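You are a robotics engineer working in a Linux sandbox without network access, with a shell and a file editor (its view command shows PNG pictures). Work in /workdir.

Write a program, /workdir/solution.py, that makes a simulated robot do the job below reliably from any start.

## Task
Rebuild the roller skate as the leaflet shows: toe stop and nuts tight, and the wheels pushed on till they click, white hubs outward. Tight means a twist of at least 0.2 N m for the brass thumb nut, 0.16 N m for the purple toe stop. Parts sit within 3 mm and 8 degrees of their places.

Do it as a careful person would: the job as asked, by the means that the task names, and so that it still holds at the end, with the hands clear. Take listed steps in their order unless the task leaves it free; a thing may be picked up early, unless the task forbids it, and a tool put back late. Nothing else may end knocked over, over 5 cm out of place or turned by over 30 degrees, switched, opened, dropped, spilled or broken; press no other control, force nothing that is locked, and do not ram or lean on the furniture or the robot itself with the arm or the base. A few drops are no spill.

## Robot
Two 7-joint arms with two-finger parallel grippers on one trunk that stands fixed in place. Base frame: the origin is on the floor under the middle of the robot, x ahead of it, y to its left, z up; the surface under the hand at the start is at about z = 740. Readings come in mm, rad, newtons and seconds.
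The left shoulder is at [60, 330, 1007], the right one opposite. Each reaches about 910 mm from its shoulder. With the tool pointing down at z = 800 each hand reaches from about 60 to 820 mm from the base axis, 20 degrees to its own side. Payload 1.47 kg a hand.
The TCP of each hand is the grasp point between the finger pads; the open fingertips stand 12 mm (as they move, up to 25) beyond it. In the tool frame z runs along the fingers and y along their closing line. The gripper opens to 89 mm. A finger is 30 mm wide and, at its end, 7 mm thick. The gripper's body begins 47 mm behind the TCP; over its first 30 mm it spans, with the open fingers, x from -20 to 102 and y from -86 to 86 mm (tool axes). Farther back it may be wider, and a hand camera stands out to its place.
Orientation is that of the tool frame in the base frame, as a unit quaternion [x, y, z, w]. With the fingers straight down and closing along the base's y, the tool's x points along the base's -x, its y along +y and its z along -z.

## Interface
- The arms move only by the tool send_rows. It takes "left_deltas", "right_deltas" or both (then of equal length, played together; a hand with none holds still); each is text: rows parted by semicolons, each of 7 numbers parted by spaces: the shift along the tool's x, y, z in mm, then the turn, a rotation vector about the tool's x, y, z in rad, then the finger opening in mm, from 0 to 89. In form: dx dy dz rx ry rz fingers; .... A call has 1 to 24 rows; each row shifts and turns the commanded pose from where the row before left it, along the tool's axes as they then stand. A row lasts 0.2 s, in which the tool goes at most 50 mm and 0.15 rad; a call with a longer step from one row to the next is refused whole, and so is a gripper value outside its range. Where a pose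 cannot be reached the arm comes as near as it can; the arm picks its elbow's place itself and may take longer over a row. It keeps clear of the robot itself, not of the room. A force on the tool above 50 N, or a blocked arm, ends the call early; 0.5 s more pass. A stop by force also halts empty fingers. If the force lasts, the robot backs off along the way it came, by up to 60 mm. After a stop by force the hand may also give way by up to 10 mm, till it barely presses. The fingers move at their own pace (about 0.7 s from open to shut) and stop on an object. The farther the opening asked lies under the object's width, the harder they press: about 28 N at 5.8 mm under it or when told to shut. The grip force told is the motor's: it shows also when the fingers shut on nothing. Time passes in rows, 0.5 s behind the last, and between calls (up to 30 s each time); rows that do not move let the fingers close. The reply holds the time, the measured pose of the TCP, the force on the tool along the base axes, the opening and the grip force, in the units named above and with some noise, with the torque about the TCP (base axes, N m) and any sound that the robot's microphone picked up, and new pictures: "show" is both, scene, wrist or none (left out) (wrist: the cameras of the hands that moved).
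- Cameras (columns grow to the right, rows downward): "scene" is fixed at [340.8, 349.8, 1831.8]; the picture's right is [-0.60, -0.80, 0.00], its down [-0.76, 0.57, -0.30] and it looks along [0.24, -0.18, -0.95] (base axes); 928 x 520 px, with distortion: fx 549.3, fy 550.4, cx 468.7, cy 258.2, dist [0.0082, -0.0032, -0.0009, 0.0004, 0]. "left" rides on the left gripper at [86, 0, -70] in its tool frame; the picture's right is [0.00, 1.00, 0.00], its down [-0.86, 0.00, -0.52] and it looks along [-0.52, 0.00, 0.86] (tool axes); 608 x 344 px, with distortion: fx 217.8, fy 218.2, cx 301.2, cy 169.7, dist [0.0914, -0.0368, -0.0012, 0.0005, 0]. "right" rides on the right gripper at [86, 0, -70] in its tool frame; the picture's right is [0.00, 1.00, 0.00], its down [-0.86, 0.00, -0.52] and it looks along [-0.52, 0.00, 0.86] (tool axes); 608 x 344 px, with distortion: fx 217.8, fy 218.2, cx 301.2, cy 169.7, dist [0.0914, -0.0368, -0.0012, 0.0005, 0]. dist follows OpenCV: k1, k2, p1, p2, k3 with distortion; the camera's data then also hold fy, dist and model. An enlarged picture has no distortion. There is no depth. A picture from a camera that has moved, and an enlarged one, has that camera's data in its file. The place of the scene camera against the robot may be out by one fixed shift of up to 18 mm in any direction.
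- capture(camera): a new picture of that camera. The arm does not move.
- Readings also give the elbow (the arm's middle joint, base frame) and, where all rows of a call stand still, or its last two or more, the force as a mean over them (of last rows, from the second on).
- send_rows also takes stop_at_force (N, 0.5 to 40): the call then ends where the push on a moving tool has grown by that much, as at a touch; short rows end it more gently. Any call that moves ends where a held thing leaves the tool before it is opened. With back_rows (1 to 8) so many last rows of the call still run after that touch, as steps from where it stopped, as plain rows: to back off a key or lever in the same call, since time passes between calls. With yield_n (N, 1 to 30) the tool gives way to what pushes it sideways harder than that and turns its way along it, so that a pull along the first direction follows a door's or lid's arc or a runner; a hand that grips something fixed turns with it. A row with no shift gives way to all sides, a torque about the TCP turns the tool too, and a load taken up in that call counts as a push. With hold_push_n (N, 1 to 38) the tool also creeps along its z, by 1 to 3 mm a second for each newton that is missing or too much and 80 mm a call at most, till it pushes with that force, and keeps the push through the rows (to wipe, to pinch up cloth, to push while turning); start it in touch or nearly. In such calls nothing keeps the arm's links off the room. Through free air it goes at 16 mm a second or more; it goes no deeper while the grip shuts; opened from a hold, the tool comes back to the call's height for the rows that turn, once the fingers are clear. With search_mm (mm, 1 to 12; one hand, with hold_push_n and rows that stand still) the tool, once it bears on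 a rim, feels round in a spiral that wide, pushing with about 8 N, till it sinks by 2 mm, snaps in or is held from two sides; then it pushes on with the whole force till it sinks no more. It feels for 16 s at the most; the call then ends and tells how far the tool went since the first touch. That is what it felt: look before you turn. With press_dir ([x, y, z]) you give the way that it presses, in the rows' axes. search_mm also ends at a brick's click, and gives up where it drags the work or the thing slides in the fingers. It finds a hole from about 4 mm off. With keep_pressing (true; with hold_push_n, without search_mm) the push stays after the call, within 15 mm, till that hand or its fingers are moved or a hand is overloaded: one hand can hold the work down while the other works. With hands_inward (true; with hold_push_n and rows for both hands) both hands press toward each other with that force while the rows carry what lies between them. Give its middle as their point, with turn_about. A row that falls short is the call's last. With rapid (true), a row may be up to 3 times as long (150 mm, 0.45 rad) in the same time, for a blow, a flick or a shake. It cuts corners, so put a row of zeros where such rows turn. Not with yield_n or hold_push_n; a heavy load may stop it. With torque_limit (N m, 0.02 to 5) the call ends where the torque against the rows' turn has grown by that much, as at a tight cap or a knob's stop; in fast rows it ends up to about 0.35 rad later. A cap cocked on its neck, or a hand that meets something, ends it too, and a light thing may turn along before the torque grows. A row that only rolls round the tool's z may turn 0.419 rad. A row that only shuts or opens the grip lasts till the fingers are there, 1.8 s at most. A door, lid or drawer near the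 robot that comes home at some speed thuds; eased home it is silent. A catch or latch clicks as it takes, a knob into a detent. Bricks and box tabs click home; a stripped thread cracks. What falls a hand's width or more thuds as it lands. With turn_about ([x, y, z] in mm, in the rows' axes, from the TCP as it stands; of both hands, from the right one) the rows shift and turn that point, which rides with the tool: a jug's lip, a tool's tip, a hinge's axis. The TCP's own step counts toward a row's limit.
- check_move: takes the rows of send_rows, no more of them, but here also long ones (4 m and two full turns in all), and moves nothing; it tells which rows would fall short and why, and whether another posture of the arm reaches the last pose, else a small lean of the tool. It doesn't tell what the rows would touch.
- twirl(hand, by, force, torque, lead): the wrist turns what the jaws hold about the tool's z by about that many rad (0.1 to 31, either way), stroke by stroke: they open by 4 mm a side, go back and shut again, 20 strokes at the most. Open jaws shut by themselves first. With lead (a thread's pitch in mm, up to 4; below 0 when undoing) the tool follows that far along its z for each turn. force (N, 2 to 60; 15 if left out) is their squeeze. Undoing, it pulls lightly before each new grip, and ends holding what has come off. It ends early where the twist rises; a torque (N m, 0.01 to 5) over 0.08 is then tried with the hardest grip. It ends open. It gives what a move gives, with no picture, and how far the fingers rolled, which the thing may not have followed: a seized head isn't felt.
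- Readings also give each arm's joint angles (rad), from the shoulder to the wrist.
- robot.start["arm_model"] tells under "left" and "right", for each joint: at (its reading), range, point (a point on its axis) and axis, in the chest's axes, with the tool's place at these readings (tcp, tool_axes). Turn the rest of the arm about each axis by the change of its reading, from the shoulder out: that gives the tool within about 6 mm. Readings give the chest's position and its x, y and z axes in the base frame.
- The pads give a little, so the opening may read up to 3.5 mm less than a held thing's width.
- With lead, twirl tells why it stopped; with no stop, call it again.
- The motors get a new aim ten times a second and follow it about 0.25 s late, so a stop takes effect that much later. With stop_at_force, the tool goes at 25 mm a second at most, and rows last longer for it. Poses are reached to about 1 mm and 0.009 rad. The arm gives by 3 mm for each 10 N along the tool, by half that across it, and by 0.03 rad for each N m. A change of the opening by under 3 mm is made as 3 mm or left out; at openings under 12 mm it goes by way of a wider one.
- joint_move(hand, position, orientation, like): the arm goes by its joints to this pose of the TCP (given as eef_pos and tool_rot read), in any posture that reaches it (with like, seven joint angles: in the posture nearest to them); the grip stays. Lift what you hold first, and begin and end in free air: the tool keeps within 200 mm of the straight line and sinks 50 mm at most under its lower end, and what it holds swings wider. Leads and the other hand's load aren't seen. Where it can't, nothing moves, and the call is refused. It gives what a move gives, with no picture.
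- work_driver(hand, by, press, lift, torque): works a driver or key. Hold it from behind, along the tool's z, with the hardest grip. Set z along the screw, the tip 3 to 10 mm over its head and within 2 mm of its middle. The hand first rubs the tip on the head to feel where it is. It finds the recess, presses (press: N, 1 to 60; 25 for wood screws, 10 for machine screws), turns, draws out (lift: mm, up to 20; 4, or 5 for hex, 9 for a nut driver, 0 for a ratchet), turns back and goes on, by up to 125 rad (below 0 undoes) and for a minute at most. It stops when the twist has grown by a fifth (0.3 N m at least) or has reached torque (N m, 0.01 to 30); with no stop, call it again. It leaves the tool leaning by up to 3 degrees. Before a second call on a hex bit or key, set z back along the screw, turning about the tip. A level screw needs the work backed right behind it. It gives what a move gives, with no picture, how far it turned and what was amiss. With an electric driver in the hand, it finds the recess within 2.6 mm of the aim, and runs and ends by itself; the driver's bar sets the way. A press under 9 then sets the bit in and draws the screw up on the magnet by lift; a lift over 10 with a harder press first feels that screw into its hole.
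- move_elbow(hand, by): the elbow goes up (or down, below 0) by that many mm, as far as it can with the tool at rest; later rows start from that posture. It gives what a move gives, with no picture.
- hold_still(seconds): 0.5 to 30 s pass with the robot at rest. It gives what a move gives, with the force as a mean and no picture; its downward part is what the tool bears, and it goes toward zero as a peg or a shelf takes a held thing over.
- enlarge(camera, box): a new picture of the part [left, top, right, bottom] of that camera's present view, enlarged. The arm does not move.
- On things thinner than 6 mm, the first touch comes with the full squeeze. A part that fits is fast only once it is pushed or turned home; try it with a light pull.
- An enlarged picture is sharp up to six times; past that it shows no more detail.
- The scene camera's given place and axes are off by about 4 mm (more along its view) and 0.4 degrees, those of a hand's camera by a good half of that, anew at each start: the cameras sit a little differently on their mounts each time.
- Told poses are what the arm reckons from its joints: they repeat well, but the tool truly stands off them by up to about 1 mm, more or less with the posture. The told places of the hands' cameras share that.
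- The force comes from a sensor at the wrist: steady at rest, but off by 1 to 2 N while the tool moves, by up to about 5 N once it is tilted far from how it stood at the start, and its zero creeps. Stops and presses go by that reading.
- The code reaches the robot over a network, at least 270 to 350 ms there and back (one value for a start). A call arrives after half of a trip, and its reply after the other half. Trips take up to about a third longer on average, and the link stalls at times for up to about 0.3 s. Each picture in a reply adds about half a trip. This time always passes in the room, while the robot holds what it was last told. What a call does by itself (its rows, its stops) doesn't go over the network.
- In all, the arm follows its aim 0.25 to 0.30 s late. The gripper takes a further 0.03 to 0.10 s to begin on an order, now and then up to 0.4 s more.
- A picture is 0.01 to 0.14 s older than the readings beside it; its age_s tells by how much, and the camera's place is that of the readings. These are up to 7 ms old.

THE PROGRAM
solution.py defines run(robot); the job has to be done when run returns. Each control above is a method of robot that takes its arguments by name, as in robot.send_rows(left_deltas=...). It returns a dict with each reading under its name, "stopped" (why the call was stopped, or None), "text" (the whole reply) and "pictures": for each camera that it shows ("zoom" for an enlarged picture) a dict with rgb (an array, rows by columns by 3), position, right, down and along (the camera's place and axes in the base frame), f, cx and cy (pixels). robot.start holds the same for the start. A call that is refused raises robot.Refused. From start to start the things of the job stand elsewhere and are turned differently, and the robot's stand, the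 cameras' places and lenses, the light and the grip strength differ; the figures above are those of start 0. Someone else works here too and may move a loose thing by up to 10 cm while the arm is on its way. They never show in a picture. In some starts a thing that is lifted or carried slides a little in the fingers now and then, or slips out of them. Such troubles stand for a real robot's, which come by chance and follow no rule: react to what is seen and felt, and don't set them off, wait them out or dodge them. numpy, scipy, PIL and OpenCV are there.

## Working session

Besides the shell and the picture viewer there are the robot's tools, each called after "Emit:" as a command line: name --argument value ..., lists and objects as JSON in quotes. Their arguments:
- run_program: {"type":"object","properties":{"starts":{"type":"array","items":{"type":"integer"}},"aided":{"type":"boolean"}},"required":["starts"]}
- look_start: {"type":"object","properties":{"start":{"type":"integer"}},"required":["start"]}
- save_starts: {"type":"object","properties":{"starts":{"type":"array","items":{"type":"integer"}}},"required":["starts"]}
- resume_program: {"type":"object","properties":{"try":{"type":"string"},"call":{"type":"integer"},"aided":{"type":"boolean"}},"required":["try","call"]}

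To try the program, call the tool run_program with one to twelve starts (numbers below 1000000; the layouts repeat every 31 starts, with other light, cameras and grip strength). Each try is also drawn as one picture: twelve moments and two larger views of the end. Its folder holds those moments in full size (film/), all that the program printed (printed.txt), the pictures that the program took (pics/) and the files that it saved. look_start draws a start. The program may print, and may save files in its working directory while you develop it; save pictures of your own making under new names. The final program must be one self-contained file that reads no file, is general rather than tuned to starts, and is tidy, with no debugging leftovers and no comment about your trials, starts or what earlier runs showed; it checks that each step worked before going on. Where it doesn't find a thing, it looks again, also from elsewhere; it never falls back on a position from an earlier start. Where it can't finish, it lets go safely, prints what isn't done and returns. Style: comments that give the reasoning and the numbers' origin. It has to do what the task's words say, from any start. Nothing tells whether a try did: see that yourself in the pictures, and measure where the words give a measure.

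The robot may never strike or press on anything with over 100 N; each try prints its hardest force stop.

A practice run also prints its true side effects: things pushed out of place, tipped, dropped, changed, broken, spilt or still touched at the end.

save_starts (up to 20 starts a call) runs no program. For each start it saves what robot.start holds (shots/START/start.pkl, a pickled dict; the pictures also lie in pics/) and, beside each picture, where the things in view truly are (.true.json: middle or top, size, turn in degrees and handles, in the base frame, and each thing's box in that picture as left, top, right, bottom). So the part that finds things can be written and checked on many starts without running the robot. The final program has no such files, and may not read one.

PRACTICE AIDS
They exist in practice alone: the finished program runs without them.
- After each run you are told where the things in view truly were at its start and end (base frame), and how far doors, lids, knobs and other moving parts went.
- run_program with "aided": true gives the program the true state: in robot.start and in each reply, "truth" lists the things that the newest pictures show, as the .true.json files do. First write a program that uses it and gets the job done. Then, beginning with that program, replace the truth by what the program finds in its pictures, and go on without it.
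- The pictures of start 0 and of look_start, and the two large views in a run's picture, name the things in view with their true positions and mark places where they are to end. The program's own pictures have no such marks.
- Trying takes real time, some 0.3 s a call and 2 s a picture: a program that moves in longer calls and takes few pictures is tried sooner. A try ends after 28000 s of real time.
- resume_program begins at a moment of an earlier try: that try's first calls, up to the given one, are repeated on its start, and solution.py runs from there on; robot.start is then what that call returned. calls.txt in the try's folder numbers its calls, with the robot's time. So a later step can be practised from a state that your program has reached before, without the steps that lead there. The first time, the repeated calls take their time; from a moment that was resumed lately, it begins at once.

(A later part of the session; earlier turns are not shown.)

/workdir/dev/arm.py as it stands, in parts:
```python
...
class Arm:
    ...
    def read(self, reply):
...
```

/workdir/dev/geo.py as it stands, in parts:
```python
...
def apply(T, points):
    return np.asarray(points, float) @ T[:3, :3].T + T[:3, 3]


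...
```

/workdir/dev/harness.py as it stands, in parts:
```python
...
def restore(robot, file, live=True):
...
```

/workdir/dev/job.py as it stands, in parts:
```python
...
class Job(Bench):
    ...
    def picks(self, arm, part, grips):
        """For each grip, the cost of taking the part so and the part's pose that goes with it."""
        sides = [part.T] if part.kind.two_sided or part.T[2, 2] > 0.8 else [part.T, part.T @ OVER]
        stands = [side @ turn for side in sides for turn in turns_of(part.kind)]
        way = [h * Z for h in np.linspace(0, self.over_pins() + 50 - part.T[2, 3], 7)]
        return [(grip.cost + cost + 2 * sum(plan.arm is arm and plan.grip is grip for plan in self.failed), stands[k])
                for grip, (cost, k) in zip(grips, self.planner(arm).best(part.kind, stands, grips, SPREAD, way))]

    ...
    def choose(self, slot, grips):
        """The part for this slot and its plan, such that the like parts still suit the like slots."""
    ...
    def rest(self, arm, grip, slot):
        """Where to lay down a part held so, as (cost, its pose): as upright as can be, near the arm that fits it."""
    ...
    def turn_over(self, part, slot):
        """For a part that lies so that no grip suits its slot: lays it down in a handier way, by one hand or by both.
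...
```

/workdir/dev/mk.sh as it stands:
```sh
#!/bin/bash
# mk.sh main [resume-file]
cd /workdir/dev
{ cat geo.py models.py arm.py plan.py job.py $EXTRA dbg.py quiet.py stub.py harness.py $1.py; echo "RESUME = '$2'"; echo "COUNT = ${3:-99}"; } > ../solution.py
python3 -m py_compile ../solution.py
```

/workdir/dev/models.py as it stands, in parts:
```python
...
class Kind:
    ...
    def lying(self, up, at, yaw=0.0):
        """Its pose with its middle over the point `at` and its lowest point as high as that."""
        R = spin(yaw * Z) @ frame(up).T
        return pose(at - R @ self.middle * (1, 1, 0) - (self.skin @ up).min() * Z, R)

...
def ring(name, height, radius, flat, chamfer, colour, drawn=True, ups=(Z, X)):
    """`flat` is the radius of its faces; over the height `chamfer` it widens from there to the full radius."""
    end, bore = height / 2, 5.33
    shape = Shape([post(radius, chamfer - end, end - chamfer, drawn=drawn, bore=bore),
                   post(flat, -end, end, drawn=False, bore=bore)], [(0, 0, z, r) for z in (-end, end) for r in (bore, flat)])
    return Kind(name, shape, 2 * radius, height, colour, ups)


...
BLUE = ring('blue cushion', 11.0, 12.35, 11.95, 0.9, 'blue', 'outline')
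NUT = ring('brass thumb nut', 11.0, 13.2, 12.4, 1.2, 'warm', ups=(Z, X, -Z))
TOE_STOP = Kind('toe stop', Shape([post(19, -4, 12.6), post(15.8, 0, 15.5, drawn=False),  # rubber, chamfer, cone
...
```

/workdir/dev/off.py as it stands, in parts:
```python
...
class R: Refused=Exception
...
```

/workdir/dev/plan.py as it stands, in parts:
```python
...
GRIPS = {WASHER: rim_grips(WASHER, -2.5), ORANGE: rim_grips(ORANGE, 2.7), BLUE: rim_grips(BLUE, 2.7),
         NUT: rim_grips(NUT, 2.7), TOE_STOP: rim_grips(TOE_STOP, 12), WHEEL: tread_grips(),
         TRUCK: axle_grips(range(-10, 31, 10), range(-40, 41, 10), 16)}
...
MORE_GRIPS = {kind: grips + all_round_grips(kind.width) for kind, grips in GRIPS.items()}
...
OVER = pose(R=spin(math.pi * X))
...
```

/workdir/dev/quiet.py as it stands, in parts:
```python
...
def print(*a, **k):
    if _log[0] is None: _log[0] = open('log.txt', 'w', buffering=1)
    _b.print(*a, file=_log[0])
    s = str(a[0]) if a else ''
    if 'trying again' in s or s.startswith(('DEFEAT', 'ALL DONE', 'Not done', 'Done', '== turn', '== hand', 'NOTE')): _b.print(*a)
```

```bash
cd /workdir/dev; sed -n 400,760p job.py; cat main.py harness.py e14.py stub.py quiet.py dbg.py off.py
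```

```text
            self.check_hold()
        if stopped:
            raise Trouble(f'the way with the {self.held.kind.name} ended early: {stopped}')

    def lay_down(self, slot):
        cost, rest = self.rest(self.busy, self.grip, slot)
        if cost == np.inf:
            raise Defeat(f'there is no place to put the {self.held.kind.name} down')
        print('  lay down', self.busy.name, round(cost, 2), rest[:3, 3], rest[2, :3])  #D
        self.carry(shifted(rest, 25 * Z) @ self.grip.T)
        self.busy.move(rest @ self.grip.T, stop_at_force=4)
        self.held.last = rest
        self.release()

    def hand_over(self, grip, meeting):
        """Holds the part out over the table, where the other hand takes it by this grip."""
        giver, kind = self.busy, self.held.kind
        taker = next(arm for arm in self.arms if arm is not giver)
        self.carry(meeting @ self.grip.T)
        T = self.measure_held(giver.look(apply(giver.T @ inverse(self.grip.T), 1.4 * kind.skin - 0.4 * kind.middle)))
        ready = T @ grip.T @ pose(-130 * Z)
        taker.fingers(grip.width + SPREAD)
        taker.swing(shifted(ready, 70 * Z))
        taker.move(ready)
        if not taker.move(T @ grip.T, stop_at_force=5):
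            taker.fingers(0)
        print('  handed', taker.gap, taker.force, giver.force, (inverse(T @ grip.T) @ taker.T)[:3, 3])  #D
        if abs(taker.gap + 1 - grip.width) < 3:
            giver.fingers(self.grip.width + LET_GO)
            idle, self.busy, self.grip = giver, taker, grip._replace(T=self.grip.T @ inverse(giver.T) @ taker.T)
        else:
            taker.fingers(grip.width + SPREAD)
            idle = taker
        idle.move(idle.aim @ pose(-40 * Z), step=11, rest=False)
        idle.move(idle.aim @ pose(-90 * Z), shifted(idle.aim @ pose(-90 * Z), 70 * Z))
        self.park(idle)
        self.check_hold()

    def drag(self, part, grips):
        """For a part that none of the grips can get at: the shut fingers bear on it and draw it to where one can."""
        kind, T, options = part.kind, part.T, []
        body = apply(T, kind.skin)
        top = body[body[:, 2] > body[:, 2].max() - 1.5].mean(0)
        stands = [shifted(turn, top + 3 * Z) for turn in TURNS]
        for way in (35 * turn[:3, 0] for turn in TURNS[::3]):
            part.T = shifted(T, way)
            then = min(30, *(cost for arm in self.arms for cost, _ in self.picks(arm, part, grips)))
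            part.T = None
            for arm in self.arms:
                planner = self.planner(arm)
                blocked = sum(planner.room_for(body + 3 * Z + share * way) < 0.5 for share in (0.3, 0.6, 1))
                found = planner.best(WASHER, stands, FINGERTIPS, 6, [way, way / 2, 0 * way, 50 * Z, 120 * Z])
                options += [(then + 20 * blocked + cost + grip.cost, arm, stands[k] @ grip.T, way)
                            for grip, (cost, k) in zip(FINGERTIPS, found)]
        cost, arm, tool, way = min(options, key=first)
        if cost == np.inf:
            raise Defeat(f'a {kind.name} lies where the fingers cannot get at it')
        print('== turn: drag', kind.name, arm.name, round(cost, 1), top, way, tool[:3, 2])  #D
        self.use(arm)
        arm.fingers(0)
        arm.swing(shifted(tool, max(self.high() - tool[2, 3], 0) * Z))
        arm.move(shifted(tool, 6 * Z))
        arm.press(-Z, 7)
        arm.move(shifted(arm.aim, way), step=3, hold_push_n=4, press_dir=(-arm.T[2, :3]).tolist())
        arm.aim, part.last = arm.T, shifted(T, way)

    def turn_over(self, part, slot):
        """For a part that lies so that no grip suits its slot: lays it down in a handier way, by one hand or by both.

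        If the second hand can fit it at once, it keeps it, and the plan for that is returned.
        """
        kind, options = part.kind, []
        grips = MORE_GRIPS[kind] + ODD_GRIPS[kind]
        for arm, other in (self.arms, self.arms[::-1]):
            plans = sorted((Plan(cost, arm, grip, T, None, 0.0) for grip, (cost, T) in zip(grips, self.picks(arm, part, grips))
                            if cost < np.inf), key=first)
            for plan in sorted(plans, key=lambda plan: plan.cost + awkwardness(ups_within_reach(plan.grip)[0]))[:6]:
                options.append((plan.cost + self.rest(arm, plan.grip, slot)[0], plan, None, None))
            for plan in plans[:4]:
                cost, grip, meeting = self.meeting(arm, other, kind, plan.grip)
                if cost < np.inf:
                    options.append((plan.cost + cost + self.rest(other, grip, slot)[0], plan, (grip, meeting), None))
                    more, *place = self.places(other, slot, [grip])[0]
                    options.append((plan.cost + cost + more - 4, plan, (grip, meeting), Plan(more, other, grip, None, *place)))
        cost, plan, passing, then = min(options, key=first, default=(np.inf, None, None, None))
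        if cost == np.inf:
            return self.drag(part, grips)
        print(f'== turn over {kind.name}: {plan.arm.name} cost {cost:.2f} w {plan.grip.width} z {(plan.pick @ plan.grip.T)[:3, 2]}', passing[1][:3, 3] if passing else '', 'fit' if then else '')  #D
        self.take(part, plan)
        if passing:
            self.hand_over(*passing)
        if then and self.busy is then.arm:
            return then
        return self.lay_down(slot)

    # ------------------------------------------------------------ fitting

    def sight_pose(self, slot, turn):
        """The tool's pose with the part just off the pin, and shifted aside till the camera sees the pin's end."""
        seat, grip = self.seat(slot), self.grip.T
        near = shifted(seat @ turn, (slot.entry + 12) * seat[:3, 2])
        rim = apply(seat, slot.pin_end + circle(np.zeros(3), np.eye(3), 7, 3)[0])
        forward = unit(np.cross((near @ grip)[:3, 1], seat[:3, 2]))
        for aside in range(0, 61, 3):
            for angle in (0, 0.5, -0.5, 1, -1, 1.57, -1.57, math.pi):
                T = shifted(near, aside * spin(angle * seat[:3, 2]) @ forward)
                view = self.busy.view_from(T @ grip)
                if not any(s.hides(view.eye, rim).any() for s in slot.kind.shape.placed(T) + view.screens):
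                    return T @ grip
        return near @ grip

    def measure_held(self, view):
        """Mostly a part sits as it was gripped. If it has slid, then between the pads and round their middle."""
        arm, kind = self.busy, self.held.kind
        guess, (_, closing, along) = arm.T @ inverse(self.grip.T), arm.T[:3, :3].T
        guesses = [guess] + [T for _, T in search(kind.shape, guess, view, 8, across=view.axes[2])]
        score, T = best_fit(kind.shape, guesses, [view], (1.5, 1.5, 0.15, 0.004, 0.004, 0.004), axes=view.axes.T)
        pads = arm.T[:3, 3] + (fingertip(arm.gap) - 8) * along
        guesses = [shifted(turned(guess, tilt * closing, pads), -sag * Z)
                   for tilt in np.arange(-0.4, 0.41, 0.1) for sag in (0, 6)]
        roll = 0.15 if kind is TRUCK else 0.03
        if kind is TRUCK:  # its tube can roll as well
            guesses = [turned(G, a * G[:3, 1], apply(G, AXLE)) for G in guesses for a in (-0.25, 0, 0.25)]
        slid = recognise(kind.shape, guesses, [view], 10, (4, 0.5, 4, roll, 0.15, roll), across=view.axes[2],
                         axes=arm.T[:3, :3], pull=14)
        print('  held', round(score, 2), (inverse(guess) @ T)[:3, 3], deg(inverse(guess) @ T), 'slid', round(slid[0], 2), (inverse(guess) @ slid[1])[:3, 3], deg(inverse(guess) @ slid[1]))  #D
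        if slid[0] > score + 0.1:  # the extra freedom alone gains up to 0.05, a tilt of 5 degrees 0.14 or more
            score, T = slid
        if score < 0.25:
            save_fit('unseen ' + kind.name, view, [(kind.shape, T)])  #D
            raise Trouble(f'the {kind.name} is not to be made out in the hand')
        self.grip = self.grip._replace(T=inverse(T) @ arm.T)
        return T

    def sight(self, slot):
        """Measures the held part and its pin in one picture, so that the errors of arm and camera cancel."""
        arm, kind, seat = self.busy, slot.kind, self.seat(slot)
        shape, host = (TRUCK.shape, slot.host.part.T) if slot.host else (SKATE, self.skate)
        points = [apply(arm.T @ inverse(self.grip.T), kind.skin) + 7 * d for d in (X, -X, Y, -Y)]
        points += [around(apply(seat, slot.pin_end), 16)] + [around(host[:3, 3], 18)] * (kind is WHEEL)
        view = arm.look(np.concatenate(points))
        T = self.measure_held(view)
        screens = kind.shape.placed(T) + [s for p in self.parts if p.slot not in (None, slot.host) for s in p.solids()]
        guesses = [host] + [G for _, G in search(shape, host, view, 4, screens, view.axes[2])]
        host_score, host = best_fit(shape, guesses, [view], (2, 2, 1.5, 0.002, 0.002, 0.01), screens)
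        seat = host @ slot.T
        pin_score, pin = best_fit(slot.pin, [seat], [view], (0.7, 0.7, 0.1, FIXED, FIXED, FIXED), screens,
                                  pull=6, axes=seat[:3, :3])
        print('  host', round(host_score, 2), seat[:3, 3] - self.seat(slot)[:3, 3], 'pin', round(pin_score, 2), pin[:3, 3] - seat[:3, 3]); save_fit('sight ' + slot.name, view, [(kind.shape, T), (shape, host, screens), (slot.pin, pin, screens)], f'{host_score:.2f} {pin_score:.2f}')  #D
        return pin if pin_score > 0.3 else seat

    def slide_on(self, slot, turn):
        """Slides the held part along its pin till it bears on its seat or thread; returns the seat as sighted."""
        arm = self.busy
        self.carry(self.sight_pose(slot, turn))
        for _ in range(3):
            seat = self.sight(slot) @ turn
            held, out = inverse(self.grip.T), seat[:3, 2]
            stopped = arm.move(*[shifted(seat, (slot.entry + h) * out) @ self.grip.T for h in (9, 3)], step=8)
            self.check_hold()
            if stopped:
                break
            # Heights are measured to about 1.5 mm. A thread begins at the pin's end; a wheel gets stiff near its seat.
            enough = slot.entry + 1.5 if slot.kind in THREADS else 7 if slot.kind is WHEEL else 2.5
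            short = np.inf
            if slot.kind not in THREADS:
                short = (inverse(seat) @ arm.press(-out, int(slot.entry / 3) + 6) @ held)[2, 3]
                print('  pressed', round(short, 2), (inverse(seat) @ arm.T @ held)[:3, 3])  #D
                self.check_hold()
            if short > enough:  # it is caught on a rim, or has to be centred on its thread: feel round
                short = (inverse(seat) @ arm.press(-out, 2, search_mm=3) @ held)[2, 3]
                print('  felt', round(short, 2), (inverse(seat) @ arm.T @ held)[:3, 3])  #D
                self.check_hold()
            upside_down = slot.kind is NUT and short < slot.entry - 7  # its thread takes from one side only
            if slot.kind in THREADS and short <= enough and not upside_down:
                return shifted(seat, ((arm.T @ held)[:3, 3] - seat[:3, 3]) * (1, 1, 0))  # feel is finer than sight
            # A ring that sticks well down its pin is canted by the fingers, and will drop once they let go.
            if slot.kind not in THREADS and short <= enough or slot.kind in (WASHER, ORANGE, BLUE) and short < slot.entry - 6:
                return seat
            arm.move(shifted(arm.aim, (slot.entry + 12 - short) * out), self.sight_pose(slot, turn), step=8)
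            if upside_down:
                self.grip = self.grip._replace(T=OVER @ self.grip.T)
            self.check_hold()
            if upside_down:
                raise Trouble(f'the {slot.kind.name} slides over the thread, so it is upside down')
        raise Trouble(f'the {slot.kind.name} does not go onto its pin')

    def twist(self, axis, readings=1):
        """The torque that the hand bears about an upright line: a mean, for one reading has 0.02 N m of noise."""
        arm, found = self.busy, []
        for k in range(readings):
            if k:
                arm.send([np.zeros(6)])
            found.append(arm.torque[2] + np.cross(arm.T[:3, 3] - axis, arm.force)[2] / 1000)
        return np.mean(found)

    def tighten(self, kind, axis):
        """Grips a snug part and turns it in small steps, 0.4 rad at most; returns the highest twist, and the angle.

        The robot's own torque stop springs back, so the twist is read at rest. The reading's zero shifts with the
        arm's posture, by up to 0.3 N m a rad, so that is read with open fingers before and after.
        """
        arm, step = self.busy, 0.05
        felt, free = [self.twist(axis, 4)], arm.force
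        arm.fingers(0)
        self.check_hold()
        while len(felt) <= 8 and max(felt) - felt[0] < THREADS[kind].twist + 0.14:  # the pads slip at 0.35 N m or more
            arm.move(shifted(turned(arm.aim, -step * Z, axis), 0.2 * (arm.force - free)))  # it gives way sideways
            felt.append(self.twist(axis, 2))
            print('   step', len(felt) - 1, round(felt[-1] - felt[0], 3), arm.force - free, arm.gap)  #D
        arm.fingers(kind.width + LET_GO)
        zeros = np.linspace(felt[0], self.twist(axis, 4), len(felt))
        print('  tightened', round(max(felt - zeros), 3), 'drift', round(zeros[-1] - zeros[0], 3), len(felt) - 1)  #D
        return max(felt - zeros), step * (len(felt) - 1)

    def feel_top(self, kind):
        """The height of the top of a part between the open fingers, as the shut fingertips feel it."""
        arm = self.busy
        arm.move(shifted(arm.aim, (kind.height + 2) * Z), step=11)
        arm.fingers(0)
        top = apply(arm.press(-Z, 8), skin(finger_solids(0), 30))[:, 2].min()
        arm.move(shifted(arm.aim, 4 * Z))
        arm.fingers(kind.width + LET_GO)
        return top

    def screw(self, slot, plan, seat):
        """Clockwise strokes about the pin: quick ones till the part is snug, then slow ones to the twist."""
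        arm, kind, axis, grip = plan.arm, slot.kind, seat[:3, 3], self.grip.T
        tight, pitch, height = THREADS[kind]

        def turn(begin, end, step, press=0.0, **options):
            angles = np.linspace(begin, end, math.ceil(abs(end - begin) / step + 0.01) + 1)[1:]
            # The hand follows the thread down, as far as that goes.
            heights = np.maximum(height - pitch * np.maximum(angles - begin, 0) / (2 * math.pi), 0) - press
            return arm.move(*[shifted(turned(seat, -a * Z, axis), h * Z) @ grip for a, h in zip(angles, heights)],
                            turn=step + 0.01, **options)

        snug, start, limit, peaks = False, 0.0, 0.14, []
        for stroke in range(70):  # the shortest arc takes about 45
            if snug:
                peak, angle = self.tighten(kind, axis)
                snug, angle = peak > 0.08, start + angle
                if snug:
                    peaks.append(peak)
                else:  # it was the reading's zero that had grown
                    limit += 0.06
                # A margin for the noise, unless several grips on other facets could do no better.
                if peak > tight + 0.07 or len(peaks) == 8:
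                    break
            else:
                arm.fingers(0)
                self.check_hold()
                stopped = turn(0, plan.arc, 0.13 if height > pitch else 0.08, 1.0, torque_limit=limit)
                from_middle = (inverse(seat) @ arm.T @ inverse(grip))[:3, :3] @ spin(plan.arc / 2 * Z)
                angle, loaded = plan.arc / 2 - rotvec_of(from_middle)[2], self.twist(axis)
                print('  stroke', round(height, 2), bool(stopped), round(math.degrees(angle)), (inverse(seat) @ arm.T @ inverse(grip))[:3, 3], 'F', arm.force, arm.gap)  #D
                arm.fingers(kind.width + LET_GO)
                snug = stopped or loaded - self.twist(axis) > 0.1 or height < -pitch
            height -= pitch * angle / (2 * math.pi)
            start = 0.21 * (len(peaks) % 3) if snug else 0.0  # the nut has ten facets: a third of one further each time
            grip = plan.grip.T
            turn(angle + 0.01, start, 0.28, rapid=True)
            if stroke == 0 or stroke % 7 == 0 and not snug:  # the fingers must stay on the nut and off its washer
                off = self.feel_top(kind) - kind.height / 2 - height - seat[2, 3]
                print('  top', round(off, 2))  #D
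                if stroke == 0:  # sight may be 2 mm out
                    seat = shifted(seat, np.clip(off, -3, 3) * Z)
                else:           # the part may lag behind the fingers
                    height += off
                turn(start + 0.01, start, 0.28)
        return max(peaks, default=0.0) > tight + 0.02

    def push_home(self, out):
        """Pushes against `out` harder step by step till it clicks, giving way to what pushes back sideways."""
        arm = self.busy
        start, free, clicks = arm.T[:3, 3], arm.force, arm.clicks
        for _ in range(24):
            push = arm.force @ out
            sideways = arm.force - push * out
            print('  push', round((start - arm.T[:3, 3]) @ out, 2), round(push, 1), sideways)  #D
            if arm.clicks > clicks or push > 43 or (start - arm.T[:3, 3]) @ out > 9:
                break
            # The arm gives 0.3 to 1 mm a newton, so a step stays under the robot's own stop at 50 N.
            step = min(4 if np.linalg.norm(sideways) < 4 else 2, 0.3 * (48 - push))
            arm.move(shifted(arm.aim, 0.45 * sideways - step * out))
        arm.move(arm.T)
        arm.ease(free)
        return arm.clicks > clicks

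    def push_with_fingertips(self, slot):
        """For a wheel that is stiffer than the pads can hold (about 35 N): the shut fingers' corner on its hub."""
        seat, grips = self.seat(slot), GRIPS[WHEEL]
        _, arm, R = min(((cost + grip.cost, arm, (seat @ turn @ grip.T)[:3, :3]) for arm in self.arms
                         for grip, (cost, turn, _) in zip(grips, self.places(arm, slot, grips))), key=first)
        out = seat[:3, 2]
        ready = pose(apply(seat, (0, 0, WHEEL.height / 2 + 18)) - R @ (15, 0, fingertip(0)), R)
        self.use(arm)
        arm.fingers(0)
        arm.swing(shifted(ready, (self.high() - ready[2, 3]) * Z))
        arm.move(ready)
        arm.press(-out, 12)
        clicked = self.push_home(out)
        arm.move(shifted(arm.aim, 15 * out))
        arm.fingers(WHEEL.width + LET_GO)
        return clicked

    def let_go(self, slot, seat):
        self.release()
        self.busy.move(shifted(self.busy.aim, (35 if slot.kind is WHEEL else 30) * seat[:3, 2]), step=11)

    def check_seated(self, slot, part, seat):
        """Sees in a picture that the part sits in its place."""
        kind = slot.kind
        view = self.busy.look(np.concatenate([apply(seat, kind.skin) + 5 * d for d in (X, -X, Y, -Y)]))
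        screens = self.assembly()
        guesses = [seat] + [T for _, T in search(kind.shape, seat, view, 5, screens)]
        score, T = best_fit(kind.shape, guesses, [view], (2, 2, 2, 0.03, 0.03, 0.03), screens)
        print('  seated', round(score, 2), (inverse(seat) @ T)[:3, 3], deg(inverse(seat) @ T)); save_fit('seated ' + slot.name, view, [(kind.shape, T, screens)], f'{score:.2f}')  #D
        if not slot.fast and (score < 0.28 or np.linalg.norm(T[:3, 3] - seat[:3, 3]) > 5):
            raise Trouble(f'the {kind.name} is not on its pin')
        part.T, part.slot, slot.part = T if kind is TRUCK else seat, slot, part

    def attempt(self, slot):
        for part in self.parts:
            if part.T is None:
                self.hunt(part, [self.seat(slot) @ pose(out * Z) for out in np.linspace(0, slot.entry, 4)])
        part, plan = self.choose(slot, GRIPS[slot.kind])
        if plan.cost > 20:
            part, plan = self.choose(slot, MORE_GRIPS[slot.kind])
        if plan.cost < np.inf:
            print(f'== {slot.name}: {plan.arm.name} cost {plan.cost:.2f} from {part.T[:3, 3]} z {(plan.pick @ plan.grip.T)[:3, 2]} -> {(self.seat(slot) @ plan.place @ plan.grip.T)[:3, 2]} arc {math.degrees(plan.arc):.0f}')  #D
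            self.take(part, plan)
        elif not (plan := self.turn_over(part, slot)):
            return
        seat = self.slide_on(slot, plan.place)
        if slot.kind in THREADS:
            slot.fast = self.screw(slot, plan, seat)
        elif slot.kind is WHEEL:
            slot.fast = self.push_home(seat[:3, 2])
        self.let_go(slot, seat)
        if slot.kind is WHEEL and not slot.fast:
            slot.fast = self.push_with_fingertips(slot)
        self.check_seated(slot, part, seat)

    def fill(self, slot):
        self.failed = []
        for _ in range(12):
            try:
                if self.held:  # after a mishap
                    self.lay_down(slot)
                self.attempt(slot)
            except Trouble as trouble:
                print(f'{slot.name}: {trouble}; trying again')
            if slot.part:
                return
        raise Defeat(f'the {slot.name} could not be fitted')

def run(robot):
    RESUME = find_checkpoint(robot)
    if RESUME:
        job = restore(robot, RESUME)
    else:
        job = Job(Counting(robot, robot.start, 0))
        job.survey()
    try:
        for slot in job.slots:
            if not slot.part:
                checkpoint(job)
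                job.fill(slot)
        checkpoint(job)
        print('ALL DONE', [s.name for s in job.slots if (s.kind in THREADS or s.kind is WHEEL) and not s.fast])
    except Defeat as why:
        print('DEFEAT', why)
    job.use(None)

HOLD = False
PROBE = False
STEPS, MORE = 8, 0.15
class Counting:
    def __init__(self, robot, start, n): self._r, self.start, self.n = robot, start, n
    def __getattr__(self, name):
        f = getattr(self._r, name)
        if name == 'Refused': return f
        def call(**kw):
            self.n += 1
            return f(**kw)
        return call
KINDS = {k.name: k for k in (WASHER, ORANGE, BLUE, NUT, TOE_STOP, WHEEL, TRUCK)}
def checkpoint(job):
    st = dict(n=job.robot.n, start=job.robot.start, skate=job.skate, fixtures=[(s.T, s.half, s.is_round) for s in job.fixtures], boards=job.boards,
              parts=[(p.kind.name, p.T, job.slots.index(p.slot) if p.slot else None, p.last, p.last[:3, 3]) for p in job.parts],
              arms=[(a.aim, a.mount, a.opening) for a in job.arms], busy=job.arms.index(job.busy) if job.busy else None)
    pickle.dump(st, open(f'ck{job.robot.n}.pkl', 'wb')); print('CHECKPOINT', job.robot.n)
def restore(robot, file, live=True):
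    st = pickle.load(open(file, 'rb'))
    job = Job(Counting(robot, st['start'], st['n']))
    job.skate = st['skate']
    if 'boards' not in st:
        stub_survey(job, 0); job.skate = st['skate']
        st['parts'] = [p + (q.home, q.near) for p, q in zip(st['parts'], job.parts)]; job.parts = []
    else:
        job.boards = st['boards']
        for T, side in zip(job.boards, (1, -1)): job.fixtures += board_layout(side)[1].placed(T)
    for name, T, k, home, near in st['parts']:
        p = Part(KINDS[name], home); job.parts.append(p); p.T, p.last = T, T if T is not None else pose(near)
        if k is not None: p.slot = job.slots[k]; p.slot.part = p
    for a, s in zip(job.arms, st['arms']):
        a.aim, a.mount, a.opening = s
        if live: a.send([np.zeros(6)])
    job.busy = None if st['busy'] is None else job.arms[st['busy']]
    return job
def find_checkpoint(robot):
    import glob
    if robot.start['time'] < 1: return ''
    best = []
    for f in glob.glob('/workdir/runs/*/ck*.pkl'):
        n = int(f.split('ck')[-1][:-4])
        try: lines = open(os.path.dirname(f) + '/calls.txt').read().splitlines()
        except OSError: continue
        t = [float(l.split()[1]) for l in lines if l.split()[0] == str(n)]
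        if t and abs(t[0] - robot.start['time']) < 60:
            st = pickle.load(open(f, 'rb'))
            best.append((sum(np.linalg.norm(a[0][:3, 3] - robot.start[s + '_eef_pos']) for a, s in zip(st['arms'], ('left', 'right'))) + 0.1 * abs(t[0] - robot.start['time']), f))
    print('NOTE resuming', min(best))
    assert min(best)[0] < 8
    return min(best)[1]

import random
def truth_near(job, part):
    r = job.robot.capture(camera=job.busy.name)
    if 'truth' not in r: return
    L = r['truth']['things'] if isinstance(r['truth'], dict) else r['truth']
    L = [t for t in L if part.kind.name.split()[-1] in t['name']]
    if L and part.T is not None:
        t = min(L, key=lambda t: np.linalg.norm(np.array(t['centre']) - part.T[:3, 3]))
        print('NOTE found', part.kind.name, part.T[:3, 3].round(), 'up', part.T[2, :3].round(2), 'true', t['centre'], t.get('tilt'))
_hunt, _carry = Job.hunt, Job.carry
def hunt(self, part, *a):
    _hunt(self, part, *a); truth_near(self, part)
def carry(self, goal):
    if not DROP: return _carry(self, goal)
    DROP.pop(); arm, part = self.busy, self.held
    h, a, tilt = RNG.uniform(90, 220), RNG.uniform(0, 6.3), RNG.uniform(0, 0.5)
    inward = (self.skate[:3, 3] - arm.aim[:3, 3]) * (1, 1, 0) * RNG.uniform(0, 0.25)
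    top = shifted(turned(arm.aim, tilt * spin(a * Z)[:, 0], arm.aim[:3, 3]), h * Z + inward * (h > 190))
    arm.move(shifted(arm.aim, 5 * Z), shifted(arm.aim, 18 * Z), shifted(arm.aim, 60 * Z), top)
    print('NOTE drop', part.kind.name, arm.T[:3, 3].round(), round(tilt, 2))
    arm.fingers(part.kind.width + 25); arm.fingers(0); self.check_hold()
def run(robot):
    global DROP, RNG
    Job.hunt, Job.carry = hunt, carry
    DROP = []
    ck = find_checkpoint(robot)
    if ck: job = restore(robot, ck)
    else:
        job = Job(Counting(robot, robot.start, 0)); job.survey()
    try:
        for slot in [s for s in job.slots if not s.part][:COUNT]:
            checkpoint(job)
            RNG = random.Random(int(job.boards[0][0, 3] / 5) * 100 + job.slots.index(slot))
            DROP = [1]
            job.fill(slot)
        checkpoint(job)
        print('ALL DONE', [s.name for s in job.slots if (s.kind in THREADS or s.kind is WHEEL) and not s.fast])
    except Defeat as why:
        print('DEFEAT', why)
    job.use(None)

def stub_survey(job, start):
    import json, glob
    L = {}
    for f in glob.glob(f'/workdir/shots/{start}/pics/*.true.json'):
        for t in json.load(open(f))['things']: L[(t['name'], tuple(t['centre']))] = t
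    job.skate = pose((718.8, 109.7, 902)) if start != 19 else pose((580, -425, 900.3), spin(rad(-43) * Z))
    nuts = [np.array(k[1]) for k in L if k[0] == 'brass thumb nut']; blues = [np.array(k[1]) for k in L if k[0] == 'blue cushion']
    for b in blues:
        n = min(nuts, key=lambda n: np.linalg.norm(n - b)); side = 1 if (inverse(job.skate) @ np.r_[b, 1])[1] > 0 else -1
        T = pose((b[0], b[1], 750), spin((bearing(n - b) - side * math.pi / 2) * Z))
        parts, shape = board_layout(side)
        job.boards.append(T); job.fixtures += shape.placed(T); job.parts += [Part(k, T @ P) for k, P in parts]
    job.parts.append(Part(TOE_STOP, pose((528, -20, 755)) if start != 19 else pose((380, -400, 755))))

import builtins as _b
_log = [None]
def print(*a, **k):
    if _log[0] is None: _log[0] = open('log.txt', 'w', buffering=1)
    _b.print(*a, file=_log[0])
    s = str(a[0]) if a else ''
    if 'trying again' in s or s.startswith(('DEFEAT', 'ALL DONE', 'Not done', 'Done', '== turn', '== hand', 'NOTE')): _b.print(*a)


import pickle, os, time as _time
np.set_printoptions(precision=2, suppress=True, linewidth=200)
TRACE = [True]
_n = [0]
_seen = set()
def trace(arm, reply):
    if not TRACE[0] or not hasattr(arm, 'aim'): return
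    import inspect
    names = [f.function for f in inspect.stack(0)[2:6]]
    names = [n for n in names if n not in ('send', 'run', '<module>')][:3]
    extra = [l for l in reply['text'].split('\n') if not l.startswith(('left_', 'right_', 'time', 'chest', 'left joints allow', 'right joints allow'))]
    print(f"{reply['time']:.1f} {arm.name[0]} {'<'.join(names)} p{arm.T[:3,3].round(1)} F{arm.force} M{arm.torque} g{arm.gap} q{' '.join('%.1f' % v for v in arm.joints)}", *extra)
def save_fit(name, view, items, note=''):
    im = view.rgb.copy()
    for it in items:
        _, uv, n = view.outline(it[0], it[1], it[2] if len(it) > 2 else (), spacing=6)
        for u in uv[view.inside(uv)]:
            cv2.circle(im, tuple(int(round(a * 16)) for a in u), 14, (0, 255, 0), -1, cv2.LINE_AA, 4)
    cv2.putText(im, note, (4, im.shape[0] - 6), 0, 0.45, (255, 255, 0), 1, cv2.LINE_AA)
    _n[0] += 1
    pickle.dump((view.rgb, view.eye, view.axes, view.f, view.centre, view.dist, [(s.T, s.half, s.is_round) for s in view.screens], [it[1] for it in items]), open(f'v{_n[0]:03d}_{name}.pkl'.replace(' ', '_'), 'wb'))
    cv2.imwrite(f'f{_n[0]:03d}_{name}.jpg'.replace(' ', '_'), im[..., ::-1], [cv2.IMWRITE_JPEG_QUALITY, 88])
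def deg(R): return np.degrees(rotvec_of(R[:3, :3]))
import sys,glob,json,re,time
from PIL import Image
src=''.join(open(f'/workdir/dev/{n}.py').read() for n in 'geo models arm plan job dbg stub harness'.split()); exec(src)
m=open('/workdir/dev/meas.py').read(); exec(m[m.index('def pic'):m.index('def tool_axes')]); exec(m[m.index('def pfit'):])
class R: Refused=Exception
def loadv(f):
    rgb,eye,axes,fo,c,dist,scr,poses=pickle.load(open(f,'rb'))[:8]
    v=View(dict(rgb=rgb,f=fo[0],fy=fo[1],cx=c[0],cy=c[1],dist=dist),pose(eye,axes.T),[Solid(*s) for s in scr])
    if scr:
        gap=np.linalg.norm(scr[0][0][:3,3]-scr[4][0][:3,3])-7.5; v.gap=gap
        v.T=scr[0][0]@inverse(finger_solids(gap,0.8)[0].T)
    return v,poses
def kind_of(f):
    return [k for k in KINDS.values() if k.name.replace(' ','_') in f][0]
```

```bash
cd /workdir/dev; cat t43.py; echo ----; cat t6.py; echo ----; cat t32.py; echo ---; cat e17.py; echo ---; cat e11.py; cat brief.sh; ls ../runs | tail -50; df -h /workdir | tail -1; nproc
```

```text
exec(open('/workdir/dev/off.py').read())
fs=sorted(glob.glob('/workdir/runs/040_start10/v*stray2_brass*.pkl'))
fs=[f for f in fs if int(f.split('/v')[-1][:3])<12]+sorted(glob.glob('/workdir/runs/032_start12/v*stray2_brass*.pkl'))+sorted(glob.glob('/workdir/runs/03[23]*/v*pick_brass*.pkl'))[:8]+sorted(glob.glob('/workdir/runs/03[23]*/v*seated*brass*.pkl'))[:6]
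V=[loadv(f) for f in fs]
for args in [(13.2,12.4,1.2,True),(13.2,12.4,1.2,'outline'),(13.2,12.6,1.2,'outline'),(13.2,12.8,1.2,'outline'),(13.0,12.6,1.0,'outline'),(13.2,12.6,1.2,False),(13.0,12.8,0.6,'outline')]:
    k=ring('n',11.0,*args[:3],'warm',args[3]); r=[]
    for v,p in V:
        if not p: continue
        s,T=best_fit(k.shape,[p[0]],[v],(2,2,0.3,FIXED,FIXED,FIXED)); r.append(s)
    print(args,np.round(r,2),np.mean(r).round(3))
----
import sys,pickle,time
exec(''.join(open(f'/workdir/dev/{n}.py').read() for n in 'geo models arm plan job dbg stub'.split()))
class R: pass
for st in map(int,sys.argv[1:]):
    r=R(); r.start=pickle.load(open(f'/workdir/shots/{st}/start.pkl','rb')); job=Job(r); stub_survey(job,st)
    for slot in job.slots:
        t0=time.time()
        part,plan=job.choose(slot,GRIPS[slot.kind])
        A=plan.pick@plan.grip.T; B=job.seat(slot)@plan.place@plan.grip.T
        f=lambda T:f"z{T[:3,2]} xaz {math.degrees(bearing(T[:3,0])):.0f}"
        print(st,f'{slot.name:26s} {plan.arm.name[0]} {plan.cost:5.2f} from {part.T[:2,3].round()} {f(A)} -> {f(B)} arc {math.degrees(plan.arc):.0f} {time.time()-t0:.1f}s')
        part.T,part.slot,slot.part=job.seat(slot),slot,part
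----
exec(open('/workdir/dev/off.py').read())
job=restore(R(),'/workdir/runs/022_start2/ck173.pkl' if os.path.exists('/workdir/runs/022_start2/ck173.pkl') else '/workdir/runs/024_start2/ck177.pkl',live=False)
class Stop(Exception): pass
def take(part,plan): raise Stop
job.take=take
def test(kind,slot,up,at,yaw):
    part=[p for p in job.parts if p.kind is kind and not p.slot][-1]; old=part.T
    part.T=kind.lying(unit(up),np.array(at,float),yaw); t0=time.time()
    p,plan=job.choose(slot,MORE_GRIPS[kind]); print(kind.name,up,at,'direct',round(plan.cost,1),plan.arm.name,p is part,round(time.time()-t0,1)); t0=time.time()
    try: job.turn_over(part,slot)
    except Stop: pass
    except Defeat as e: print(e)
    print('   ',round(time.time()-t0,1)); part.T=old
S={s.name:s for s in job.slots}; print([s.name for s in job.slots if s.part][-1],[b[:3,3] for b in job.boards])
at=apply(job.boards[1],(-48,-30,0))
for yaw in (0.3,2): test(TRUCK,S['front truck'],(0.38,0,-0.92),at,yaw)
test(TRUCK,S['front truck'],(0.39,0.43,0.81),at,1)
test(WHEEL,job.slots[-1],-Z,at,0)
test(BLUE,S['rear blue cushion'],X,at,1)
test(BLUE,S['rear blue cushion'],Z,at,1)
---

def run(robot):
    """resume; drop the part on its side/anyhow, then force drags"""
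    ck = find_checkpoint(robot)
    job = restore(robot, ck)
    slot = [s for s in job.slots if not s.part][0]
    part, plan = job.choose(slot, GRIPS[slot.kind])
    job.take(part, plan)
    arm = job.busy
    board = job.boards[0 if arm.name == 'left' else 1]
    for up in UPS:
        rests = [slot.kind.lying(unit(up), apply(board, (-48, 0, 6)), yaw) for yaw in np.radians(np.arange(0, 360, 15))]
        cost, k = job.planner(arm).best(slot.kind, rests, [job.grip], LET_GO, [0 * Z, 100 * Z])[0]
        if cost < np.inf: break
    print('NOTE', up, cost)
    job.carry(rests[k] @ job.grip.T); job.release(); part.near = rests[k][:3, 3]
    for _ in range(2):
        job.hunt(part); print('NOTE at', part.T[:3, 3], part.T[2, :3])
        job.drag(part, MORE_GRIPS[slot.kind] + ODD_GRIPS[slot.kind])
    job.hunt(part); print('NOTE at', part.T[:3, 3], part.T[2, :3])
    job.use(None)
UPS = [(-1, 0, 0), (-1, 0, 0.2), (-1, 0, 0.4), (0, 0, 1)]
---

def run(robot):
    job = restore(robot, find_checkpoint(robot))
    todo = [s for s in job.slots if not s.part][:COUNT]
    try:
        for slot in todo:
            checkpoint(job)
            job.fill(slot)
        checkpoint(job)
    except Defeat as why:
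        print('DEFEAT', why)
    job.use(None)
#!/bin/bash
# brief.sh run : log without the per-call trace
grep -v -E '^[0-9]+\.[0-9] [lr] |^  push |^  hub' /workdir/runs/$1/log.txt | sed 's/array//g; s/  */ /g' | cut -c1-190
014_start0
015_start0
016_start0
017_start0
018_start0
019_start0
020_start0
021_start1
021_start2
022_start1
022_start2
022_start3
022_start4
023_start4
024_start2
025_start19
025_start5
025_start6
025_start7
025_start8
025_start9
026_start5
027_start9
028_start10
028_start11
028_start12
028_start13
029_start10
029_start11
029_start12
029_start13
029_start14
029_start15
030_start12
031_start5
032_start10
032_start11
032_start12
032_start13
032_start14
032_start15
033_start16
034_start17
034_start18
035_start16
036_start16
037_start16
038_start17
039_start16
040_start10
/dev/vda        252G  5.6G   76G   7% /
2
```

```bash
cd /workdir/dev; python3 - <<'E'
s=open('models.py').read()
s=s.replace("NUT = ring('brass thumb nut', 11.0, 13.2, 12.4, 1.2, 'warm', ups=(Z, X, -Z))","NUT = ring('brass thumb nut', 11.0, 13.1, 12.75, 0.7, 'warm', 'outline', (Z, X, -Z))")
open('models.py','w').write(s)
s=open('t43.py').read()
s=s.replace("for args in [","for args in [(13.1,12.75,0.7,'outline'),")
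open('t43.py','w').write(s)
E
python3 t43.py; python3 t6.py 5 | cut -c1-170
```

```text
(13.1, 12.75, 0.7, 'outline') [0.72 0.62 0.52 0.57 0.7  0.6  0.61 0.61 0.53 0.56 0.54 0.57 0.63 0.57 0.55 0.55 0.52 0.49 0.52 0.52] 0.575
(13.2, 12.4, 1.2, True) [0.63 0.52 0.49 0.52 0.58 0.55 0.52 0.5  0.46 0.57 0.55 0.57 0.61 0.59 0.53 0.55 0.48 0.51 0.51 0.56] 0.54
(13.2, 12.4, 1.2, 'outline') [0.61 0.58 0.54 0.6  0.58 0.61 0.52 0.5  0.46 0.57 0.57 0.57 0.61 0.6  0.54 0.55 0.49 0.55 0.51 0.57] 0.555
(13.2, 12.6, 1.2, 'outline') [0.68 0.62 0.56 0.61 0.64 0.63 0.56 0.53 0.5  0.57 0.57 0.56 0.64 0.59 0.54 0.53 0.49 0.52 0.49 0.54] 0.569
(13.2, 12.8, 1.2, 'outline') [0.68 0.61 0.51 0.59 0.72 0.6  0.6  0.6  0.54 0.57 0.53 0.56 0.63 0.57 0.56 0.56 0.52 0.51 0.53 0.53] 0.578
(13.0, 12.6, 1.0, 'outline') [0.73 0.64 0.61 0.6  0.65 0.68 0.58 0.57 0.52 0.56 0.6  0.57 0.65 0.62 0.54 0.54 0.49 0.49 0.49 0.53] 0.583
(13.2, 12.6, 1.2, False) [0.74 0.71 0.61 0.63 0.53 0.76 0.58 0.57 0.55 0.56 0.64 0.61 0.66 0.67 0.6  0.56 0.52 0.51 0.53 0.57] 0.605
(13.0, 12.8, 0.6, 'outline') [0.74 0.67 0.55 0.57 0.72 0.64 0.65 0.66 0.56 0.61 0.56 0.61 0.66 0.59 0.6  0.62 0.55 0.48 0.56 0.55] 0.608
5 toe stop                   l  4.44 from [528. -20.] z[ 0.26  0.22 -0.94] xaz 40 -> z[ 0.32  0.12 -0.94] xaz 20 arc 180 0.4s
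5 lower rear steel washer    l  2.01 from [717. 522.] z[ 0.43 -0.26 -0.87] xaz -31 -> z[ 0.47 -0.17 -0.87] xaz -20 arc 0 1.3s
5 lower front steel washer   r  2.45 from [765. -25.] z[ 0.42  0.28 -0.87] xaz 34 -> z[ 0.38  0.32 -0.87] xaz 40 arc 0 1.0s
5 rear orange cushion        l  1.92 from [695. 414.] z[ 0.31 -0.39 -0.87] xaz -51 -> z[ 0.47 -0.17 -0.87] xaz -20 arc 0 0.7s
5 front orange cushion       r  2.43 from [769. -80.] z[ 0.38  0.52 -0.77] xaz 54 -> z[ 0.63  0.11 -0.77] xaz 10 arc 0 0.3s
5 rear truck                 l  3.20 from [ 659. -210.] z[ 0.49 -0.31 -0.81] xaz -97 -> z[ 0.47 -0.34 -0.81] xaz -100 arc 0 0.6s
5 front truck                l  2.92 from [604. 557.] z[-0.09  0.37 -0.93] xaz 75 -> z[ 0.16 -0.34 -0.93] xaz -94 arc 0 0.3s
5 rear blue cushion          l  2.14 from [706. 468.] z[ 0.4  -0.5  -0.77] xaz -51 -> z[ 0.63  0.11 -0.77] xaz 10 arc 0 0.6s
5 front blue cushion         r  2.13 from [ 772. -135.] z[ 0.38  0.52 -0.77] xaz 54 -> z[ 0.63  0.11 -0.77] xaz 10 arc 0 0.3s
5 upper rear steel washer    l  2.00 from [685. 360.] z[ 0.61  0.21 -0.77] xaz 19 -> z[ 0.6   0.22 -0.77] xaz 20 arc 0 0.6s
5 upper front steel washer   r  1.95 from [ 775. -190.] z[ 0.52 -0.38 -0.77] xaz -36 -> z[ 0.63  0.11 -0.77] xaz 10 arc 0 0.3s
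5 rear brass thumb nut       l  5.78 from [728. 579.] z[ 0.55 -0.33 -0.77] xaz -31 -> z[ 0.49  0.41 -0.77] xaz 40 arc 110 0.4s
5 front brass thumb nut      r  6.62 from [ 779. -248.] z[ 0.38  0.52 -0.77] xaz 54 -> z[ 0.11  0.63 -0.77] xaz 80 arc 90 0.2s
5 rear left wheel            l  3.56 from [594. 444.] z[ 0.17 -0.03 -0.98] xaz -101 -> z[ 0.5  -0.   -0.87] xaz -90 arc 0 0.9s
5 rear right wheel           r  4.43 from [660. -29.] z[-0.03  0.42 -0.91] xaz 94 -> z[ 0.78  0.42 -0.45] xaz 112 arc 0 0.7s
5 front right wheel          r  3.47 from [664. -97.] z[ 0.17  0.01 -0.98] xaz 94 -> z[ 0.5  -0.   -0.87] xaz 90 arc 0 0.5s
5 front left wheel           l  3.32 from [581. 378.] z[ 0.12 -0.25 -0.96] xaz -104 -> z[ 0.84 -0.22 -0.49] xaz -101 arc 0 0.2s
```

```bash
cd /workdir/dev; sed -i "s/NUT = ring('brass thumb nut', 11.0, 13.1, 12.75, 0.7,/NUT = ring('brass thumb nut', 11.0, 13.0, 12.8, 0.6,/" models.py; grep -n "^NUT" models.py
cat > t44.py <<'E'
exec(open('/workdir/dev/off.py').read())
job=restore(R(),'/workdir/runs/032_start10/ck348.pkl',live=False)
class Stop(Exception): pass
def take(part,plan): raise Stop
job.take=take
slot=[s for s in job.slots if not s.part][0]; print(slot.name)
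nuts=[p for p in job.parts if p.kind is NUT]
for b in (0,1):
  for up in (-Z,X):
    part=nuts[b]; old=part.T
    part.T=NUT.lying(up,apply(job.boards[b],(-48,-30,0)),0.5); t0=time.time()
    print(b,up,[round(min(c for c,_ in job.picks(a,part,MORE_GRIPS[NUT])),1) for a in job.arms])
    p,plan=job.choose(slot,MORE_GRIPS[NUT]); print('  direct',round(plan.cost,1),plan.arm.name,p is part,round(time.time()-t0,1)); t0=time.time()
    try: job.turn_over(part,slot)
    except Stop: pass
    except Defeat as e: print(e)
    print('   ',round(time.time()-t0,1)); part.T=old
# held upside down
arm=job.arms[0]
for g in GRIPS[NUT]:
    g=g._replace(T=OVER@g.T); c,T=job.rest(arm,g,slot); print(round(c,1), None if T is None else T[2,:3])
E
python3 t44.py; ./mk.sh e14 ""
```

```text
82:NUT = ring('brass thumb nut', 11.0, 13.0, 12.8, 0.6, 'warm', 'outline', (Z, X, -Z))
rear brass thumb nut
0 [-0. -0. -1.] [np.float64(3.9), inf]
  direct 10.1 right False 2.0
== turn over brass thumb nut: left cost 13.80 w 26.0 z [-0.  0. -1.] [ 657.54   30.23 1033.26] 
    4.0
0 [1. 0. 0.] [np.float64(4.2), inf]
  direct 10.1 right False 2.3
== turn over brass thumb nut: left cost 16.95 w 26.0 z [ 0.15  0.08 -0.98]  
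    6.1
1 [-0. -0. -1.] [inf, np.float64(4.3)]
  direct 5.7 left False 2.4
== turn over brass thumb nut: right cost 7.83 w 26.0 z [ 0.15 -0.09 -0.98] [ 657.54   30.23 1023.62] fit
    3.3
1 [1. 0. 0.] [inf, np.float64(4.9)]
  direct 5.7 left False 2.7
== turn over brass thumb nut: right cost 18.05 w 26.0 z [ 0.15  0.08 -0.98]  
    6.1
87.0 [ 0.71  0.   -0.71]
89.3 [-0.71  0.   -0.71]
72.5 [-0.87  0.   -0.5 ]
57.8 [-0.97  0.   -0.26]
57.5 [-0.97  0.   -0.26]
44.8 [-1.  0.  0.]
```

Emit:
resume_program --try "032_start10" --call 348 --aided true

```text
start 10: the program ran to its end; ended at 1969 s after 638 calls; force stops 0; side effects: skate wheel01 on the floor; picture: runs/041_start10/film.png
truly, at the start (base frame, mm): steel washer middle [669.0, 278.0, 760.0], turned -103.0 degrees; orange cushion middle [682.0, 332.0, 756.0], turned -103.0 degrees; blue cushion middle [694.0, 386.0, 755.0], turned -103.0 degrees; steel washer middle [706.0, 439.0, 760.0], turned -103.0 degrees; skate truck middle [608.0, 475.0, 773.0], turned -13.0 degrees; steel washer middle [740.0, -112.0, 760.0], turned -80.0 degrees; orange cushion middle [750.0, -166.0, 756.0], turned -80.0 degrees; blue cushion middle [760.0, -220.0, 755.0], turned -80.0 degrees; steel washer middle [769.0, -274.0, 760.0], turned -80.0 degrees; skate truck middle [669.0, -305.0, 773.0], turned 10.0 degrees; pink wheel middle [566.0, 299.0, 780.0], turned -80.0 degrees; pink wheel middle [581.0, 365.0, 780.0], turned -80.0 degrees; brass thumb nut middle [719.0, 496.0, 755.0], turned -103.0 degrees; pink wheel middle [637.0, -127.0, 780.0], turned -103.0 degrees; pink wheel middle [648.0, -194.0, 780.0], turned -103.0 degrees; brass thumb nut middle [779.0, -332.0, 755.0], turned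 -80.0 degrees
truly, at the end (base frame, mm): steel washer middle [759.0, 110.0, 946.0], turned -109.0 degrees; orange cushion middle [759.0, 110.0, 921.0], turned -71.0 degrees; blue cushion middle [759.0, 110.0, 938.0], turned -51.0 degrees; steel washer middle [759.0, 110.0, 912.0], turned -70.0 degrees; skate truck middle [772.0, 110.0, 926.0], turned -1.0 degrees; steel washer middle [675.0, 110.0, 912.0], turned -22.0 degrees; orange cushion middle [675.0, 110.0, 921.0], turned -10.0 degrees; blue cushion middle [676.0, 110.0, 938.0], turned -26.0 degrees; steel washer middle [677.0, 110.0, 946.0], turned -29.0 degrees; skate truck middle [663.0, 110.0, 926.0], turned 179.0 degrees; pink wheel middle [566.0, 299.0, 780.0], turned 167.0 degrees; pink wheel middle [-2924.0, 3040.0, 27.0], turned 123.0 degrees; brass thumb nut middle [676.0, 110.0, 954.0], turned 85.0 degrees; pink wheel middle [637.0, -127.0, 780.0], turned -1.0 degrees; pink wheel middle [648.0, -194.0, 780.0], turned -165.0 degrees; brass thumb nut middle [760.0, 110.0, 954.0], turned -27.0 degrees
NOTE resuming (np.float64(0.8994328856120072), '/workdir/runs/032_start10/ck348.pkl')
NOTE drop brass thumb nut [715. 500. 916.] 0.35
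rear brass thumb nut: the brass thumb nut slipped out of the fingers; trying again
NOTE found brass thumb nut [753. 518. 756.] up [0. 0. 1.] true [754.0, 518.0, 755.0] 180
rear brass thumb nut: the brass thumb nut slides over the thread, so it is upside down; trying again
NOTE found brass thumb nut [663. 470. 763.] up [1. 0. 0.] true [663.0, 470.0, 763.0] 90
== turn over brass thumb nut: left cost 18.24 w 26.0 z [-0.08  0.15 -0.99]  
NOTE drop brass thumb nut [675. 390. 974.] 0.3
front brass thumb nut: the brass thumb nut slipped out of the fingers; trying again
NOTE found brass thumb nut [691. 363. 756.] up [ 0. -0.  1.] true [692.0, 363.0, 755.0] 180
front brass thumb nut: the brass thumb nut slides over the thread, so it is upside down; trying again
NOTE found brass thumb nut [656. 467. 763.] up [ 1. -0.  0.] true [656.0, 467.0, 763.0] 90
== turn over brass thumb nut: left cost 18.85 w 26.0 z [-0.18  0.29 -0.94]  
NOTE found brass thumb nut [659. 470. 756.] up [-0. -0.  1.] true [659.0, 470.0, 755.0] 0
front brass thumb nut: the brass thumb nut slipped out of the fingers; trying again
NOTE found brass thumb nut [643. 243. 753.] up [-0.76 -0.16  0.63] true [643.0, 243.0, 753.0] 50
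== turn: drag brass thumb nut left 5.3 [644.16 246.84 766.28] [-35.   0.   0.] [ 0.04  0.08 -1.  ]
NOTE found brass thumb nut [640. 235. 746.] up [ 0. -0.  1.] true [641.0, 236.0, 745.0] 0
NOTE drop wheel [580. 367. 928.] 0.3
rear left wheel: the wheel slipped out of the fingers; trying again
DEFEAT a wheel is not to be found
```

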